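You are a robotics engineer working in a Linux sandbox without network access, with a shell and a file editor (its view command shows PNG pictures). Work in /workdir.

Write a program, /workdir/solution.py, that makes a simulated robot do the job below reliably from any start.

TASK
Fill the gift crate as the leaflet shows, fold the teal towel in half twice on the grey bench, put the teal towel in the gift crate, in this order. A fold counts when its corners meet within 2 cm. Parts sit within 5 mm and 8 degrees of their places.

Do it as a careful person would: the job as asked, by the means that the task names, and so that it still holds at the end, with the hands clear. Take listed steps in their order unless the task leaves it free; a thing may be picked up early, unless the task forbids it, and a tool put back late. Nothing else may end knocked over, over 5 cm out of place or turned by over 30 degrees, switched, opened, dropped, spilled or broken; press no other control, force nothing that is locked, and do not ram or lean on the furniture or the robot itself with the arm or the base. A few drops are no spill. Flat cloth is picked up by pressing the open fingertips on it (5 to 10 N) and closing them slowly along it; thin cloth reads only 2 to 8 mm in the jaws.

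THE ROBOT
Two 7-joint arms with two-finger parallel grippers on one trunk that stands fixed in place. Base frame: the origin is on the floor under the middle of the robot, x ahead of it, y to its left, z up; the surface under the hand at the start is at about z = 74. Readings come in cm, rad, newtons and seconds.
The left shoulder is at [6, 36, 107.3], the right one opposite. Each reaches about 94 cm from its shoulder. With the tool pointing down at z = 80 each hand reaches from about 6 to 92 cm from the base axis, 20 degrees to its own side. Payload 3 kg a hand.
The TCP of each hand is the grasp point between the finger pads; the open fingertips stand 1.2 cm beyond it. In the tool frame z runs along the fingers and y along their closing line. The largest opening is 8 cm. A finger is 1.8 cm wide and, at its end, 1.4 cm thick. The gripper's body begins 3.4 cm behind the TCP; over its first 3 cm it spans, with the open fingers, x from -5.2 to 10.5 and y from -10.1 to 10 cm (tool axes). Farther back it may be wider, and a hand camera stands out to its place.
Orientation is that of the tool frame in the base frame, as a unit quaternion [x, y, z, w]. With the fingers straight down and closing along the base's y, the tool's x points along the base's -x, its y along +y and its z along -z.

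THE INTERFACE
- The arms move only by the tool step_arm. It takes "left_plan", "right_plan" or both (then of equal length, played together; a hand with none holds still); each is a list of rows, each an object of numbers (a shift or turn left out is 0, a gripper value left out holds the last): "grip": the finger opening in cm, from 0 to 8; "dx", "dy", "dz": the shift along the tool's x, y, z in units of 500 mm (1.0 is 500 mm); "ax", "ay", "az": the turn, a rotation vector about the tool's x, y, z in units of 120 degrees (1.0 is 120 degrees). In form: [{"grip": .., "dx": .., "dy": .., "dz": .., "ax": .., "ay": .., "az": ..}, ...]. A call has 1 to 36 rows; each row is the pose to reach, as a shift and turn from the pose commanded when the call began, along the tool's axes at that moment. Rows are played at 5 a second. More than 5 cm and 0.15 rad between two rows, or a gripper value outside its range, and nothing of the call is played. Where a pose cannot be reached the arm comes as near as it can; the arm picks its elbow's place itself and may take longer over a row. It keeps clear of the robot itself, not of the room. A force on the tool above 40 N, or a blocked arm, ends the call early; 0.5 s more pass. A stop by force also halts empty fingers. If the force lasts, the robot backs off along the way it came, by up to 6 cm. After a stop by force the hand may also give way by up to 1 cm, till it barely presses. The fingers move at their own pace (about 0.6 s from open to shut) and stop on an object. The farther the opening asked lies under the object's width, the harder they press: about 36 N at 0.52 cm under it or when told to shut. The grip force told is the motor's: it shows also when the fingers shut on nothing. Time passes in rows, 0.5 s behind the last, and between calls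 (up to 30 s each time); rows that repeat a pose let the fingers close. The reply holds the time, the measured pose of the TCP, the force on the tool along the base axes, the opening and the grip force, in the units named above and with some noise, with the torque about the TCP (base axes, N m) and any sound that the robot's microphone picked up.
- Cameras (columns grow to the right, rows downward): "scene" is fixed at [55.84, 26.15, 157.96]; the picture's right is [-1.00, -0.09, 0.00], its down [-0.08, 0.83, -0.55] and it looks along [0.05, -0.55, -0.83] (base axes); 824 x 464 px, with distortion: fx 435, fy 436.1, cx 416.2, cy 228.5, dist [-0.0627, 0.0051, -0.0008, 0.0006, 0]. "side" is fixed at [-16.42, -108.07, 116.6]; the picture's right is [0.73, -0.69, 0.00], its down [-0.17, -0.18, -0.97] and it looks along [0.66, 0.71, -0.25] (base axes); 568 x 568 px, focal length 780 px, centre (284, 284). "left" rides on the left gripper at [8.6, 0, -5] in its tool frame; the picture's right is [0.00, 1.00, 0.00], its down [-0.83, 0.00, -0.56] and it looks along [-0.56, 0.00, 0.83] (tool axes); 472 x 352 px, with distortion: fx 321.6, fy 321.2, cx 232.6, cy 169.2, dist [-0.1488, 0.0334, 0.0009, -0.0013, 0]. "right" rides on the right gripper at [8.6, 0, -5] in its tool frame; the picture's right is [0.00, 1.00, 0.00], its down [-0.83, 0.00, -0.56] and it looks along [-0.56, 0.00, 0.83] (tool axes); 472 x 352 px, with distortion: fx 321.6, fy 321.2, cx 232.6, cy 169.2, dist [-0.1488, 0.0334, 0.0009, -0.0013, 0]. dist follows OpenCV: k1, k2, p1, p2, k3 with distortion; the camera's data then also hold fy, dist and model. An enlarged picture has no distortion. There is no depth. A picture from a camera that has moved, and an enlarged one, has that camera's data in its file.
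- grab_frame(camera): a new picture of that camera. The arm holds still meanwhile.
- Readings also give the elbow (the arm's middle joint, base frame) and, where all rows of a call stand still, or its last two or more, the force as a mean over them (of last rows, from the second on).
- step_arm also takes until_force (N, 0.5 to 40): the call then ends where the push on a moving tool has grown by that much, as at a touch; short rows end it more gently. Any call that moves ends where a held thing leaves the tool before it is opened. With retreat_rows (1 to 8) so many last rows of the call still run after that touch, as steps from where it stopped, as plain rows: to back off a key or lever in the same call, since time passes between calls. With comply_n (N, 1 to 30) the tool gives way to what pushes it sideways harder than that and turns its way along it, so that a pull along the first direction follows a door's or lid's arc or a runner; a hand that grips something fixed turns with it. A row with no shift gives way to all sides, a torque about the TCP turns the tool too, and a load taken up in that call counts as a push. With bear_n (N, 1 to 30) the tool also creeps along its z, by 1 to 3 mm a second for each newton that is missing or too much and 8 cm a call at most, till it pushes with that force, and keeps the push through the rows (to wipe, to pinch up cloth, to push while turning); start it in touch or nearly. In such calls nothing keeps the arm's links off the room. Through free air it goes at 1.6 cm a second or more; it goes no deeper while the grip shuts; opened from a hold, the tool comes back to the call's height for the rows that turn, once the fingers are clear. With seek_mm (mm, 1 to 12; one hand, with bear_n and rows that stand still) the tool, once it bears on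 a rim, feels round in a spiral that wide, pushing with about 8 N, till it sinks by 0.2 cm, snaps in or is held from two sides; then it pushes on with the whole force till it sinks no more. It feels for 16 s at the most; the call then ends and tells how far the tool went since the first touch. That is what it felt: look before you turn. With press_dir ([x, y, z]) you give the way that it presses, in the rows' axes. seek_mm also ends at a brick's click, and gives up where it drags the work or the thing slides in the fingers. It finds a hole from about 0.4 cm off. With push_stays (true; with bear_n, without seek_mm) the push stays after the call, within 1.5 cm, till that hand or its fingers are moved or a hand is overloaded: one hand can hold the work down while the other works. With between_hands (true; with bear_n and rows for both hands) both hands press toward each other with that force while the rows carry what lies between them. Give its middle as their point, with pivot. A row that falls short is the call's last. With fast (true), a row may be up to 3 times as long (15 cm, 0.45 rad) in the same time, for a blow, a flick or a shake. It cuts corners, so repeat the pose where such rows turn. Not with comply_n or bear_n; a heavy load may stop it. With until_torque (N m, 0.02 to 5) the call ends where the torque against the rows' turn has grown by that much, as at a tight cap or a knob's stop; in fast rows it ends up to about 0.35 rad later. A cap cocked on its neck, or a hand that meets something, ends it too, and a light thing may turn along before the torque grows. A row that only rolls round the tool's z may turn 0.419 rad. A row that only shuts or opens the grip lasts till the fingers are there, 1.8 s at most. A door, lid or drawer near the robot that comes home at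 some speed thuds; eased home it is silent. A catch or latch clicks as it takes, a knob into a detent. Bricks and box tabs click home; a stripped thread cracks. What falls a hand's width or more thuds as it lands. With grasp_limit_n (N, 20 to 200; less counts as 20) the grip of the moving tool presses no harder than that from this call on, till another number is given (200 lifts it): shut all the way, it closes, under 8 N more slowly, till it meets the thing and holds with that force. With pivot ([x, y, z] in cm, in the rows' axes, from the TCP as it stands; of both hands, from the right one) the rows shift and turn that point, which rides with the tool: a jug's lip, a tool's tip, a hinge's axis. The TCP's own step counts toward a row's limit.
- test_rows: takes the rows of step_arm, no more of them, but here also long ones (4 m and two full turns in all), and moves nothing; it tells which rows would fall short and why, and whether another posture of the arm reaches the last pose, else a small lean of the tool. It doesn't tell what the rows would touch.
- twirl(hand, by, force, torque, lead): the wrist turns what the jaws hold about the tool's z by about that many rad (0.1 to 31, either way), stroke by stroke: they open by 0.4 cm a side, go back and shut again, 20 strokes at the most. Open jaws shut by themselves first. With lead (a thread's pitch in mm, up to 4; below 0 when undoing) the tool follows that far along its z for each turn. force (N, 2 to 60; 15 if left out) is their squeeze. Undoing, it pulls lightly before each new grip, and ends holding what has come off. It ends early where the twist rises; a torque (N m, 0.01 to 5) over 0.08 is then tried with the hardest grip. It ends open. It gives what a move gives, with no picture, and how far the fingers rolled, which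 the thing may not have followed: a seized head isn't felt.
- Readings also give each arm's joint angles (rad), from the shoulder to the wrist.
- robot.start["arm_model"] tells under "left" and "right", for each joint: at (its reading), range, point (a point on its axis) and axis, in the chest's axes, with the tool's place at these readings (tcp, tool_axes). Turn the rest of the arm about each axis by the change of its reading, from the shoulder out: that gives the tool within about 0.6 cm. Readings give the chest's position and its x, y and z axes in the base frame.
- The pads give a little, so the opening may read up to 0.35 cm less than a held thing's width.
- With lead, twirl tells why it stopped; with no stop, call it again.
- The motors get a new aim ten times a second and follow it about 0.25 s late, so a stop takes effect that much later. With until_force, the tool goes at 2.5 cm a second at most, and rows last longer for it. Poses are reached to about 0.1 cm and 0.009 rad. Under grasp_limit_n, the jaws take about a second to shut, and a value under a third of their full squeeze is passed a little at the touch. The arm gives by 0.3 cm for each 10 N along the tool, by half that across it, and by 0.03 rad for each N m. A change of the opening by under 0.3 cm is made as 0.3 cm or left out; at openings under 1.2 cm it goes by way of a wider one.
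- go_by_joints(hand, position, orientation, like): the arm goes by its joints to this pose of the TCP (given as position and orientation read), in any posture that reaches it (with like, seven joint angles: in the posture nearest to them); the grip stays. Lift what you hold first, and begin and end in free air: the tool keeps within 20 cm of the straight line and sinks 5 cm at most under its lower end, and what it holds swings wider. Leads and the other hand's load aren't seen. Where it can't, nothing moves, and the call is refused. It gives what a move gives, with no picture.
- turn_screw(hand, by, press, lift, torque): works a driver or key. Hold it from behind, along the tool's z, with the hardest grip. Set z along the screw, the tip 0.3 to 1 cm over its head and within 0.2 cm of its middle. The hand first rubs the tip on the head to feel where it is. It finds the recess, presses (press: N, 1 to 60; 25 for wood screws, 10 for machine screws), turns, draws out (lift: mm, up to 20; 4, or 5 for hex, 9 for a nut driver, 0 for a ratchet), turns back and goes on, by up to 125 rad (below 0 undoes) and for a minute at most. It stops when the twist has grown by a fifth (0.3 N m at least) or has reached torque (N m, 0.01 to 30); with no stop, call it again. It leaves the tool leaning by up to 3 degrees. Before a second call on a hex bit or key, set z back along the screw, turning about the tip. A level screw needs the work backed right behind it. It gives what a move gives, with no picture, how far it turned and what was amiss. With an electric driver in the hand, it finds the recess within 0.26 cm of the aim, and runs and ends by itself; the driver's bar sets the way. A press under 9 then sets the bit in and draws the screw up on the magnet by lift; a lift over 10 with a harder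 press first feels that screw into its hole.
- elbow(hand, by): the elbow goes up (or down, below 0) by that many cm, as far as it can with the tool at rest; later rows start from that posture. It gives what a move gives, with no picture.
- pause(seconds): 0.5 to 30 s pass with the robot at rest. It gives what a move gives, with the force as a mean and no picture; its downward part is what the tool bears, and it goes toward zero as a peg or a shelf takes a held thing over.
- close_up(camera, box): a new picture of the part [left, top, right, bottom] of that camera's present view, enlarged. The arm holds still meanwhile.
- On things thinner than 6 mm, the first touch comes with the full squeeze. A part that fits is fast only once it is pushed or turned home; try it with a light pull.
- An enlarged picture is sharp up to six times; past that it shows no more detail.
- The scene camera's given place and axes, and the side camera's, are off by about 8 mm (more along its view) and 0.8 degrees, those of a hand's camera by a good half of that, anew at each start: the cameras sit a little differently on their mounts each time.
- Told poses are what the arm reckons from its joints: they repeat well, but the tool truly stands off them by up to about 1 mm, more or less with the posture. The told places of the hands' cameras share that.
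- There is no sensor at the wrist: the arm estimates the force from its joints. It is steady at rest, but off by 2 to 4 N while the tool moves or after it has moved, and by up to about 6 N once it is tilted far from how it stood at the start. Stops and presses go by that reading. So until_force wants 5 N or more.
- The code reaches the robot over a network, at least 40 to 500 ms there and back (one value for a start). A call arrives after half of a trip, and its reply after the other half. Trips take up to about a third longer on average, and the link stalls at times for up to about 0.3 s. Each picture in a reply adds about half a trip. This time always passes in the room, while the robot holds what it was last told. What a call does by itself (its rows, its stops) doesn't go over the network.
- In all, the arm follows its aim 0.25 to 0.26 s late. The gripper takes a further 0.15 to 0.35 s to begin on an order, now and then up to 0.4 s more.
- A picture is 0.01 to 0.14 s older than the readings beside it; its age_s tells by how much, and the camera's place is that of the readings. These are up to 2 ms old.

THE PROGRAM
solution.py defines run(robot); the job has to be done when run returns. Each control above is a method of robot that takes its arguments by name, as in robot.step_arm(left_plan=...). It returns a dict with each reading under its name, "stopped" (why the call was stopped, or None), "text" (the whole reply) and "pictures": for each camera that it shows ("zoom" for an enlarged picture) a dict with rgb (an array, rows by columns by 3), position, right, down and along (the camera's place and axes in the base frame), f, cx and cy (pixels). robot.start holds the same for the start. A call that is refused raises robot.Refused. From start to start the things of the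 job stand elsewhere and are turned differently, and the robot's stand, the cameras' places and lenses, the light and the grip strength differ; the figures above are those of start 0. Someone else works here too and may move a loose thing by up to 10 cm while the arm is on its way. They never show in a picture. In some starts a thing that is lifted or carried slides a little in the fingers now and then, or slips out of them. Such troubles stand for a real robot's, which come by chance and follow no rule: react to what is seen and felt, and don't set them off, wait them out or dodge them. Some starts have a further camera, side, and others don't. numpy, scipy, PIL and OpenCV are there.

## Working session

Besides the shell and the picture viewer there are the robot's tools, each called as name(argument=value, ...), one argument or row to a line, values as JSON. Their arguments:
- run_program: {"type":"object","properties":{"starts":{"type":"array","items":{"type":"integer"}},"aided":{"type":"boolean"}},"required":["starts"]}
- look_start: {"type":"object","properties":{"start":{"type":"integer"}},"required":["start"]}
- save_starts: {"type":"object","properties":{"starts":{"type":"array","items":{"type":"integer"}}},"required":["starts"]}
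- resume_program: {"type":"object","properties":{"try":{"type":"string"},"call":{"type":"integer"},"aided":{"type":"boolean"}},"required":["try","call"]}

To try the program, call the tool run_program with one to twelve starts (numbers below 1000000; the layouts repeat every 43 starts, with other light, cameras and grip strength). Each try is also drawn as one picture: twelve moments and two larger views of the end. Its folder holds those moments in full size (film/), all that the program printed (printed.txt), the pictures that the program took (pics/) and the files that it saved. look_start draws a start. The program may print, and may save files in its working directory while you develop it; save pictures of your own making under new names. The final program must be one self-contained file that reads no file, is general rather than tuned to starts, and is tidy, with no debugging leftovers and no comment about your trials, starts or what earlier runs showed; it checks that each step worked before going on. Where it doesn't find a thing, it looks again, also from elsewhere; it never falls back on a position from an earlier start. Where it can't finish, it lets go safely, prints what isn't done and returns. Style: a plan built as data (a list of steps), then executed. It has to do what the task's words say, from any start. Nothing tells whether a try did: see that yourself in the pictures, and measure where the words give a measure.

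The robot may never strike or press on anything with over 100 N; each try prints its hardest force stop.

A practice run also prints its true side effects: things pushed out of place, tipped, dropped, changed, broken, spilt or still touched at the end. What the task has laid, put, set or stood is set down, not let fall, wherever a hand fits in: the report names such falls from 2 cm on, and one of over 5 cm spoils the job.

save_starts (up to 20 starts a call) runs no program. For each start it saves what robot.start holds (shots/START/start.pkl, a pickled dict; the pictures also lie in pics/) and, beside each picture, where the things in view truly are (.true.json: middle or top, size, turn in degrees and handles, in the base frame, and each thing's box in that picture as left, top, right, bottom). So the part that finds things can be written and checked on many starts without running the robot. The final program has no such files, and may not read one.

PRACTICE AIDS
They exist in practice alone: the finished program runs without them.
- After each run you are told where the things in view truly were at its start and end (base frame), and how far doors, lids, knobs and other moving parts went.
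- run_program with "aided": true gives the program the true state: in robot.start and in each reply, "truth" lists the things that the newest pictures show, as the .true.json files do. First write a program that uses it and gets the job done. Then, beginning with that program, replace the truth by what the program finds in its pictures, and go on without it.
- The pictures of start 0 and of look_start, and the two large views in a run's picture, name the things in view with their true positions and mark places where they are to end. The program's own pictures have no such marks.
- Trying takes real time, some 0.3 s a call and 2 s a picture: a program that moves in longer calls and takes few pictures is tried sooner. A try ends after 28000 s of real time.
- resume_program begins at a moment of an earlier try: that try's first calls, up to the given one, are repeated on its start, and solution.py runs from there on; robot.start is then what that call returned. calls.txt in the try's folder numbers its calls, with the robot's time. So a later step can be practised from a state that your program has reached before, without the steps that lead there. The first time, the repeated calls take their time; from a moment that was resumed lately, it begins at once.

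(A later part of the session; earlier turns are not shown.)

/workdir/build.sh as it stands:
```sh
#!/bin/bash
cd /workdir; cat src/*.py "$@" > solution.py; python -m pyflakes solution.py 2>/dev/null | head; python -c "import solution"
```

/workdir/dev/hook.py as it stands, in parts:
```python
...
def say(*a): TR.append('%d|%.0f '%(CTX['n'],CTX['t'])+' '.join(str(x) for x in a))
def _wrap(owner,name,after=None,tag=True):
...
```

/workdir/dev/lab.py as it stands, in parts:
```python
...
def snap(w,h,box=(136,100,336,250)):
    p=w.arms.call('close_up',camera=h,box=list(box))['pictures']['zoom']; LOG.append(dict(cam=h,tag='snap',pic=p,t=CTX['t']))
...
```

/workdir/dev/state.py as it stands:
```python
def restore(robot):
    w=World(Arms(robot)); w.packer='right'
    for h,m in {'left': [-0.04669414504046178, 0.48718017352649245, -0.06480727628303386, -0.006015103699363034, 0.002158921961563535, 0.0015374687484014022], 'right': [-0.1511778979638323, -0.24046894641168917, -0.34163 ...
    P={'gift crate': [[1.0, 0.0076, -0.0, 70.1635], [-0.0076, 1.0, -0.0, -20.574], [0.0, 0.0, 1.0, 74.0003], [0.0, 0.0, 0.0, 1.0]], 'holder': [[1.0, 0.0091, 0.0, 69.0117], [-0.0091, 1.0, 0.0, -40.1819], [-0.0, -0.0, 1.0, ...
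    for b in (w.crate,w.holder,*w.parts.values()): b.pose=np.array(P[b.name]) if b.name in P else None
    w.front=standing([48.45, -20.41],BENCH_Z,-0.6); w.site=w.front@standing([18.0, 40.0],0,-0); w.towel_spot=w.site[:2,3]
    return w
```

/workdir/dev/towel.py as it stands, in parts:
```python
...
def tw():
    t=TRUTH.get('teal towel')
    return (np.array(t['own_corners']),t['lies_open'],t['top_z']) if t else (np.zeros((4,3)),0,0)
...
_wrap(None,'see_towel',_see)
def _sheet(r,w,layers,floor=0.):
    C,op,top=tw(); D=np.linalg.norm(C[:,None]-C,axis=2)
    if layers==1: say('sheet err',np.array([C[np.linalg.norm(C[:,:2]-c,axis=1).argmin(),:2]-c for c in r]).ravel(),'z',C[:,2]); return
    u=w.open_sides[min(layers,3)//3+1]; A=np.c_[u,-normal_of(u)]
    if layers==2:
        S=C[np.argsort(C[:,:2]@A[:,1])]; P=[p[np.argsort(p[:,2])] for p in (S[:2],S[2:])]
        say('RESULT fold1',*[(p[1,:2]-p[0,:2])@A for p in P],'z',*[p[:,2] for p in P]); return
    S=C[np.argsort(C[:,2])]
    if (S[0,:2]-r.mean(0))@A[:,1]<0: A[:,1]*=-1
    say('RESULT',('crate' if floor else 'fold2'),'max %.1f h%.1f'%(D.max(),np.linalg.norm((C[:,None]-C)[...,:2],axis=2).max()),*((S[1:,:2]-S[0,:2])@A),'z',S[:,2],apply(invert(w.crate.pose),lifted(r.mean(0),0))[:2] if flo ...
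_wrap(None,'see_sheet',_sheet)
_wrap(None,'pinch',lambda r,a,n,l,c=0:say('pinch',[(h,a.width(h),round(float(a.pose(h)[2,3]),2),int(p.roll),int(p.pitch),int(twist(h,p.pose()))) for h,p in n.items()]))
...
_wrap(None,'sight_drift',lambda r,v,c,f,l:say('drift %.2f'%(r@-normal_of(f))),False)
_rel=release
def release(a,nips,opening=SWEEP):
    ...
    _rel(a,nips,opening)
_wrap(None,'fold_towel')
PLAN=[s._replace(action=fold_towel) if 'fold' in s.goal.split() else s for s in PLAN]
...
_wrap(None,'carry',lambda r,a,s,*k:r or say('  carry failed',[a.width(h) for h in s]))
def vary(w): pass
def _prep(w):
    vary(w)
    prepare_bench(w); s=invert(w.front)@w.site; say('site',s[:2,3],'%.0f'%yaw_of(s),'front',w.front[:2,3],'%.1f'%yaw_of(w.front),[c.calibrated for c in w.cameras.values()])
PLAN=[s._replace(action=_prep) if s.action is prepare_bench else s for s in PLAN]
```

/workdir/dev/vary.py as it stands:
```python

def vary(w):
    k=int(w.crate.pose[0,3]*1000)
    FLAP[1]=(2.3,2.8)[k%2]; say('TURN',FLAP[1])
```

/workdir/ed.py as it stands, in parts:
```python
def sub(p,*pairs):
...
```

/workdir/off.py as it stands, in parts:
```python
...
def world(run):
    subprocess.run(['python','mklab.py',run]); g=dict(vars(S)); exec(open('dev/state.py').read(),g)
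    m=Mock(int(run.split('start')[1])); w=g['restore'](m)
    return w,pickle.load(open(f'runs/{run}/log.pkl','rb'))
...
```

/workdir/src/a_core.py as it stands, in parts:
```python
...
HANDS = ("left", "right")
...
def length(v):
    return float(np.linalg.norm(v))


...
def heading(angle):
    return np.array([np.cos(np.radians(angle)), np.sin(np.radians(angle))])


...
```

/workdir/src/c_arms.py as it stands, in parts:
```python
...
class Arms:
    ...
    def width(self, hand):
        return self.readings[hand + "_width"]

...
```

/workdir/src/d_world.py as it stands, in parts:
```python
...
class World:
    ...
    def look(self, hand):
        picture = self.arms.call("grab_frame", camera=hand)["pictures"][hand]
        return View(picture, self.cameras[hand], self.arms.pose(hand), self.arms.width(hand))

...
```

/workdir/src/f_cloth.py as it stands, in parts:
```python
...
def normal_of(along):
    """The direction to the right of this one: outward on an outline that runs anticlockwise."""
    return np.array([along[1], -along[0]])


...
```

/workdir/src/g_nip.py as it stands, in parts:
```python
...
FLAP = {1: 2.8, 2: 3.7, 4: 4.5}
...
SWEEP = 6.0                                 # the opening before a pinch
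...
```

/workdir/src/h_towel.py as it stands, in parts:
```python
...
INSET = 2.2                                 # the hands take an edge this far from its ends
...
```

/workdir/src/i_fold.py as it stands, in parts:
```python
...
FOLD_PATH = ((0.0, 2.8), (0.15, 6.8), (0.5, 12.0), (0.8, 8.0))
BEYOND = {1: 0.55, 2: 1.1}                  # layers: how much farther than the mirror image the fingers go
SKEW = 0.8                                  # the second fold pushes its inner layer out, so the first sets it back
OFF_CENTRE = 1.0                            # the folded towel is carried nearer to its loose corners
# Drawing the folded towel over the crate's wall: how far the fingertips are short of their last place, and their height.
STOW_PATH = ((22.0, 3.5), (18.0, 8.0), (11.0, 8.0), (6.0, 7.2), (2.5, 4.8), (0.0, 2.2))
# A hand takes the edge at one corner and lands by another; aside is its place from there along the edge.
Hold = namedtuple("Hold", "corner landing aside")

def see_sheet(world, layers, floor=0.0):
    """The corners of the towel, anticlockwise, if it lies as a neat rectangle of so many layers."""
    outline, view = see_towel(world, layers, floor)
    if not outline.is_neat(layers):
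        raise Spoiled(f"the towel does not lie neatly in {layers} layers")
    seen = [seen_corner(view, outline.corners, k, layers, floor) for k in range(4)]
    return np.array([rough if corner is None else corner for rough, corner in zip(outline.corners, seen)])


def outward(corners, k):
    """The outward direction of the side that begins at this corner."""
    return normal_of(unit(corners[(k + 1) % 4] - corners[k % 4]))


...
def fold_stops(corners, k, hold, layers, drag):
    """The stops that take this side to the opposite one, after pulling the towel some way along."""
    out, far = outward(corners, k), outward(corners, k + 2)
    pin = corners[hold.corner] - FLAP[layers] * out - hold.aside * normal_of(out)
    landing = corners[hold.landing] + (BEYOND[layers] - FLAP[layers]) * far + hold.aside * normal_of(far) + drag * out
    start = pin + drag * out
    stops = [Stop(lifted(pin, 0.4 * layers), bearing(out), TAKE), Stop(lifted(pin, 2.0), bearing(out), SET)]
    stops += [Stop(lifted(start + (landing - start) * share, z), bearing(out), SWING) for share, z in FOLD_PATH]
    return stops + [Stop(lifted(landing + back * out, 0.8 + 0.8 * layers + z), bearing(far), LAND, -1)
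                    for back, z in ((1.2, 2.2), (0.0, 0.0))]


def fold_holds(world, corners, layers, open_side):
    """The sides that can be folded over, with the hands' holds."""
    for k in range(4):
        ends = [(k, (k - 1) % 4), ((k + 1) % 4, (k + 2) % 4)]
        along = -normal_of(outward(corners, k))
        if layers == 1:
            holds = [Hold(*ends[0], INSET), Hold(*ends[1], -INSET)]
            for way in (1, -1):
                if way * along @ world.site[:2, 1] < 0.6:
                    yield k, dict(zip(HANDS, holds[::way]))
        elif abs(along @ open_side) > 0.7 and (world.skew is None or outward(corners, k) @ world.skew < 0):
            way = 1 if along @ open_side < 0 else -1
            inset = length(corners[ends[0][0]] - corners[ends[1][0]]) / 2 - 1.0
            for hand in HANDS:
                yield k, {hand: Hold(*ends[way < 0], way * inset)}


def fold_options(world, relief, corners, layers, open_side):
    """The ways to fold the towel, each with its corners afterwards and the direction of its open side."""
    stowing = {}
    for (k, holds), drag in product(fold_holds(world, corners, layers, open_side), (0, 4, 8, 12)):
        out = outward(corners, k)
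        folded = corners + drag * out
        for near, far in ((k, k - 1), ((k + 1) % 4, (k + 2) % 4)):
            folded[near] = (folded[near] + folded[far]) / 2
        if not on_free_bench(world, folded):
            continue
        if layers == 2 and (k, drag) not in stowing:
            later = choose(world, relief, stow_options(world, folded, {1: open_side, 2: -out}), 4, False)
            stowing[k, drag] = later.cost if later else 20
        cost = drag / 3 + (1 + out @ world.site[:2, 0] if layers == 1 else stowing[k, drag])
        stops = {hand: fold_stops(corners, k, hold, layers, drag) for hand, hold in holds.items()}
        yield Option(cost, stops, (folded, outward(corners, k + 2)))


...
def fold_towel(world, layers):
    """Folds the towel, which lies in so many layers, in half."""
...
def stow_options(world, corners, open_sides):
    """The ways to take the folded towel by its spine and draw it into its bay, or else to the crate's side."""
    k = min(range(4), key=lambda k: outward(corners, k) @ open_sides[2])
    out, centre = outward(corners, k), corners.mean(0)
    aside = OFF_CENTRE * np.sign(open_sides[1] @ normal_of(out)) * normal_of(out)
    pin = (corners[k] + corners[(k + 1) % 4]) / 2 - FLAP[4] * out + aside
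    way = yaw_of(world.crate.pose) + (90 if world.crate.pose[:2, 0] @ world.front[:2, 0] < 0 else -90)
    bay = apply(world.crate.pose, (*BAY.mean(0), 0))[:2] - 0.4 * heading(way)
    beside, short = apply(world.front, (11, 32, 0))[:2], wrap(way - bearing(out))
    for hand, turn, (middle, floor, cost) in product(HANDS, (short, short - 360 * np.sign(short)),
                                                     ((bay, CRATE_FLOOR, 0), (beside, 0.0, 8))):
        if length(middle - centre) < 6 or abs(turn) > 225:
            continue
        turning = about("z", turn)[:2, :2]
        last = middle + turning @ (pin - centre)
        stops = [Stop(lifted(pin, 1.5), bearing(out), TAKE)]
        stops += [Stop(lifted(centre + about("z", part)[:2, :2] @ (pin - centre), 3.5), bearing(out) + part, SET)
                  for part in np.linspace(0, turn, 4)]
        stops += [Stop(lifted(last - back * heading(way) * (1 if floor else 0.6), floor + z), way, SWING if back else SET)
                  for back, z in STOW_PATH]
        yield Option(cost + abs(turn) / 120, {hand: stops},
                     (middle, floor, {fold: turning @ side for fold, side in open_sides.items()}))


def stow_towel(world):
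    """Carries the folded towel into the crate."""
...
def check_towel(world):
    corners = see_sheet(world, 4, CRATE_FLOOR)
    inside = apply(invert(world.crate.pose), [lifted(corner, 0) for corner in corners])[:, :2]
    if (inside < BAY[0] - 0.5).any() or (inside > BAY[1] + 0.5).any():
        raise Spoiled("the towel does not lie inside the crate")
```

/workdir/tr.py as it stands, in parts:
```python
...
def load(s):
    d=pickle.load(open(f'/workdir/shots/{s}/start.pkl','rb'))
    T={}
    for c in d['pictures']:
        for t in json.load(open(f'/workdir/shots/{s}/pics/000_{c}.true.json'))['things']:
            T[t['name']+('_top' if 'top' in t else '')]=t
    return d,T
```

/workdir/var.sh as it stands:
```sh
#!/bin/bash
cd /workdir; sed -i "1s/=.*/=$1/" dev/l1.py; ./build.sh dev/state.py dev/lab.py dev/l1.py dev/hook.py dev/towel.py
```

```bash
cd /workdir
python - <<'E'
from ed import sub
sub('src/i_fold.py',
("BEYOND = {1: 0.55, 2: 1.1} ","BEYOND = {1: 0.75, 2: 0.85} "),
("SKEW = 0.8 ","SKEW = 0.7 "),
("OFF_CENTRE = 1.0 ","OFF_CENTRE = {2: 1.0, 4: 1.0}"),
("    aside = OFF_CENTRE *","    aside = OFF_CENTRE[4] *"),
(("# A hand takes the edge at one corner","\n\ndef see_sheet"),'''# A hand takes an edge so far aside of the point that lies at this share of its length.
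Hold = namedtuple("Hold", "share aside")
'''),
(("    out, far = outward(corners, k), outward(corners, k + 2)\n","    start = pin + drag"),'''    out, far = outward(corners, k), outward(corners, k + 2)
    taken, met = (1 - hold.share) * corners[[k, k - 1]] + hold.share * corners[[k - 3, k - 2]]
    pin = taken - FLAP[layers] * out - hold.aside * normal_of(out)
    landing = met + (BEYOND[layers] - FLAP[layers]) * far + hold.aside * normal_of(far) + drag * out
'''),
(("        ends = [(k, (k - 1) % 4)","\n\ndef fold_options"),'''        along = -normal_of(outward(corners, k))
        if layers == 1:
            for way in (1, -1):
                if way * along @ world.site[:2, 1] < 0.6:
                    yield k, dict(zip(HANDS, [Hold(0, INSET), Hold(1, -INSET)][::way]))
        elif abs(along @ open_side) > 0.7 and (world.skew is None or outward(corners, k) @ world.skew < 0):
            for hand in HANDS:
                yield k, {hand: Hold(0.5, OFF_CENTRE[2] * np.sign(along @ open_side))}
'''),
)
s=open('dev/towel.py').read()
a=s.index("def _sheet"); b=s.index("_wrap(None,'see_sheet'")
s=s[:a]+'''ID={}
def REC(tag,*x): say('R',tag,*np.round(np.concatenate([np.ravel(v) for v in x]),2))
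def axes(w,n): u=w.open_sides[n]; v=-normal_of(u); return np.c_[u,v*(np.sign(v@w.open_sides[1]) if n==2 else 1)]
def _sheet(r,w,layers,floor=0.):
    C,op,top=tw()
    if not TRUTH or layers==1 or 'top' not in ID: return
    if layers==2:
        A=axes(w,1); A[:,1]*=np.sign(A[:,1]@w.skew); S=np.argsort(-C[:,:2]@A[:,1]); P=[sorted(p,key=lambda k:k in ID['top']) for p in (S[:2],S[2:])]
        REC('F1',*[(C[p[1],:2]-C[p[0],:2])@A for p in P],[C[p[1],2]-74 for p in P]); return
    S=C[ID['L']]; REC('CR' if floor else 'F2',np.linalg.norm((C[:,None]-C)[...,:2],axis=2).max(),(S[1:,:2]-S[0,:2])@axes(w,2),S[:,2]-74-floor)
'''+s[b:]
a=s.index("_rel=release"); b=s.index("_wrap(None,'fold_towel')")
s=s[:a]+'''def snap(tag,a,nips):
    h=list(nips)[0]; CTX['w'].look(h); C=tw()[0][ID['L']]; n=nips[h]
    REC(tag,(C[:,:2]-n.tip[:2])@ID['A'],C[2:,2]-74,a.width(h))
_pin=pinch
def pinch(a,nips,layers,*k):
    if TRUTH and 'fold_towel' in CTX['tag']:
        C=tw()[0]; d=np.min([np.linalg.norm(C-n.tip,axis=1) for n in nips.values()],0); near=np.argsort(d)
        if layers==1: ID['top']=list(near[:2])
        else:
            f=lambda p:sorted(p,key=lambda k:k in ID['top']); ID['L']=f(near[2:])+f(near[:2])[::-1]; n,=nips.values(); u=-heading(n.yaw+90*n.side)
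            ID['A']=np.c_[u,normal_of(u)*np.sign(normal_of(u)@CTX['w'].open_sides[1])]; ID['n']=nips; snap('s0',a,nips)
    r=_pin(a,nips,layers,*k)
    if TRUTH and 'fold_towel' in CTX['tag'] and layers==2: snap('s1',a,nips)
    return r
_sd=sight_drift
def sight_drift(v,c,f,layers):
    if TRUTH and layers==2: snap('s2',CTX['w'].arms,ID['n'])
    return _sd(v,c,f,layers)
_rel=release
def release(a,nips,opening=SWEEP):
    two=TRUTH and 'fold_towel' in CTX['tag'] and len(nips)==1
    if two: snap('s3',a,nips)
    _rel(a,nips,opening)
    if two: snap('s4',a,nips)
'''+s[b:]
open('dev/towel.py','w').write(s)
open('dev/vary.py','w').write('''def vary(w):
    global STOW_PATH
    k=int(w.arms.robot.start['left_position'][0]*100+w.arms.robot.start['right_position'][1]*100+int(w.arms.robot.start['pictures']['scene']['position'][0]*100))
    OFF_CENTRE[2]=(1.,4.)[k%2]; hi=k//2%2
    if hi: STOW_PATH=((22.0,14.),(18.0, 14.0), (11.5, 11.5), (6.5, 8.0), (2.5, 4.8), (0.0, 2.2))
    REC('V',OFF_CENTRE[2],hi)
''')
E
cat dev/only.py; ./build.sh dev/hook.py dev/towel.py dev/vary.py dev/only.py; cat mk.sh; ./mk.sh 3 0 29 17 2>&1 | cut -c1-200 | tail -12
python - <<'E'
import pickle
for s in range(43):
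    r=pickle.load(open(f'shots/{s}/start.pkl','rb')); k=int(r['left_position'][0]*100+r['right_position'][1]*100+int(r['pictures']['scene']['position'][0]*100)); print(s,k%4,end='; ')
E
```

```text
PLAN=[s for s in PLAN if s.action not in (pack,check_packing)]; FRESH_STARTS=0
#!/bin/bash
# mk.sh LINES start...
n=$1; shift
for s in "$@"; do (mkdir -p /tmp/m$s/v; cd /tmp/m$s; OMP_NUM_THREADS=1 timeout 550 python /workdir/mock.py $s 2>&1 | grep -v cloth | tail -n 3 | cut -c1-200; grep -v -e 'sheet err' -e RESULT -e stock -e sight trace.txt | cut -d' ' -f2- | sed 's/open.*//' | cut -c1-130 | head -$n )  > /tmp/m$s.out & done; wait
for s in "$@"; do echo == $s; cat /tmp/m$s.out; done
site [18. 40.] 0 front [ 45.41 -23.35] -2.0 [True, True]
== 29
Stopped: the towel does not lie neatly in 4 layers. Not done: check the towel in the crate
calls 169 pics 33 65s
R V 4.0 0.0
see L1 area 191 [13.87 22.82] gap 7.9 
site [20. 37.] -0 front [25.82  5.5 ] -0.0 [True, True]
== 17
calls 154 pics 34 62s
R V 1.0 1.0
  SHORT []
  SHORT []
0 2; 1 3; 2 3; 3 3; 4 0; 5 2; 6 2; 7 2; 8 3; 9 3; 10 0; 11 3; 12 0; 13 2; 14 1; 15 0; 16 3; 17 2; 18 0; 19 3; 20 2; 21 3; 22 1; 23 1; 24 1; 25 3; 26 1; 27 2; 28 2; 29 1; 30 2; 31 0; 32 0; 33 1; 34 1; 35 2; 36 3; 37 3; 38 0; 39 0; 40 3; 41 3; 42 3; 
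```

```bash
cd /workdir && cp dev/l1.py dev/l_stow.py && cat > dev/l1.py <<'E'
X=[4.]
def lab(w):
    OFF_CENTRE[2]=X[0]
    fold_towel(w,1); fold_towel(w,2); stow_towel(w); check_towel(w)
def run(robot):
    w=restore(robot); lab(w)
E
./var.sh "[4.]"; cat > rec.py <<'E'
import glob,sys,numpy as np
def load(pats):
    R={}
    for d in sorted(sum([glob.glob('runs/%s*'%p) for p in pats],[])):
        r={}
        try: T=open(d+'/trace.txt').read().split('\n')
        except Exception: continue
        for l in T:
            t=l.split()
            if len(t)>2 and t[1]=='R': r.setdefault(t[2],[]).append(np.array([float(x) for x in t[3:]]))
        R[d[5:8]+'_'+d.split('start')[1]]=r
    return R
f=lambda a:' '.join('%.1f'%x for x in np.ravel(a))
if __name__=='__main__':
    for k,r in load(sys.argv[2:]).items():
        g=lambda t:r[t][-1]
        o=[k,f(g('V')) if 'V' in r else '']
        if '1' in sys.argv[1] and 'F1' in r: o+=['F1',f(g('F1')[:4])]
        if 's' in sys.argv[1] and 's4' in r:
            P=[g('s%d'%i)[:8].reshape(4,2) for i in range(5)]
            o+=['w%.2f'%g('s1')[10],'flap',f(-P[0][2:,0]),'held',f(g('s1')[8:10]),'L1',*[f(p[0]-P[0][0])+',' for p in P[1:]],'rel',f(P[4][2:,0]-P[3][2:,0])]
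        if '2' in sys.argv[1] and 'F2' in r: o+=['F2 h'+f(g('F2')[0]),'a',f(g('F2')[1:7:2]),'l',f(g('F2')[2:7:2]),'z',f(g('F2')[-1])]
        if 'c' in sys.argv[1] and 'CR' in r: o+=['CR h'+f(g('CR')[0]),'a',f(g('CR')[1:7:2]),'l',f(g('CR')[2:7:2])]
        print(*o)
E
```

```text
(no output)
```

resume_program(
  try="054_start5",
  call=257,
  aided=true,
)

```text
start 5: the program ran to its end; ended at 578 s after 85 calls; force stops 0; side effects: none; picture: runs/068_start5/film.png
truly, at the start (base frame, cm): gift crate middle [70.1, -20.6, 76.5], turned -91.0 degrees; small shampoo bottle middle [72.8, -43.4, 78.8], turned -91.0 degrees; small body wash bottle middle [78.5, -40.2, 78.8], turned -91.0 degrees; small lotion bottle middle [72.9, -37.0, 78.8], turned -91.0 degrees; hand cream jar middle [56.2, -37.3, 76.6], turned -91.0 degrees; guest soap carton middle [67.1, -40.1, 77.5], turned -91.0 degrees; lip balm middle [56.1, -44.0, 77.7], turned -91.0 degrees; scent roller middle [62.0, -35.8, 78.4], turned -91.0 degrees; nail brush carton middle [61.9, -42.5, 77.0], turned -91.0 degrees; gift card middle [83.8, -40.3, 78.9], turned -91.0 degrees; teal towel middle [67.3, 7.5, 76.1], its own corners [[61.4, 3.4, 76.0], [64.8, 10.5, 74.2], [59.9, 9.2, 74.5], [79.4, -0.2, 74.4]], 23% lying open; grey bench top [88.5, -33.5, 74.0], turned -90.0 degrees; gift crate top [63.6, -20.5, 74.6], turned -91.0 degrees
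truly, at the end (base frame, cm): gift crate middle [70.2, -20.6, 76.5], turned -91.0 degrees; small shampoo bottle middle [82.7, -12.7, 79.4], turned -124.0 degrees; small body wash bottle middle [82.8, -17.6, 79.4], turned -147.0 degrees; small lotion bottle middle [82.7, -22.4, 79.4], turned -24.0 degrees; hand cream jar middle [82.6, -28.1, 77.2], turned -59.0 degrees; guest soap carton middle [76.8, -13.7, 78.1], turned 90.0 degrees; lip balm middle [76.7, -18.9, 78.3], turned -77.0 degrees; scent roller middle [76.7, -22.6, 79.0], turned -35.0 degrees; nail brush carton middle [76.6, -27.7, 77.6], turned -91.0 degrees; gift card middle [87.0, -20.8, 81.3], turned -91.0 degrees; teal towel middle [64.3, -19.7, 75.9], its own corners [[72.3, -13.0, 76.4], [71.5, -14.4, 77.8], [71.7, -13.4, 74.9], [72.0, -13.3, 75.5]], 26% lying open; grey bench top [88.5, -33.5, 74.0], turned -90.0 degrees; gift crate top [63.7, -20.5, 74.6], turned -91.0 degrees; toiletries holder middle [69.0, -40.1, 75.7], turned -91.0 degrees; gift set leaflet middle [102.0, -28.2, 87.3], turned -88.0 degrees
```

```bash
cd /workdir && python rec.py 1s2c 068; python pk.py 0 068
```

```text
068_5  F1 0.8 -0.2 0.9 0.7 w0.86 flap 3.1 3.9 held 3.0 0.3 L1 -0.6 0.1, -0.6 0.1, -22.6 -1.3, -22.4 -1.3, rel 3.2 3.2 F2 h1.5 a -0.1 0.5 -0.8 l 0.8 1.3 0.5 z 3.3 CR h1.6 a 0.1 0.4 -1.0 l 0.3 0.6 -0.1
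```

```bash
cd /workdir && sed -i "s/C=tw()\[0\]\[ID\['L'\]\]; n=nips\[h\]/C=tw()[0][ID['L']]; n=ID['n'][h]/" dev/towel.py && ./build.sh dev/hook.py dev/towel.py dev/vary.py dev/only.py
```

```text
(no output)
```

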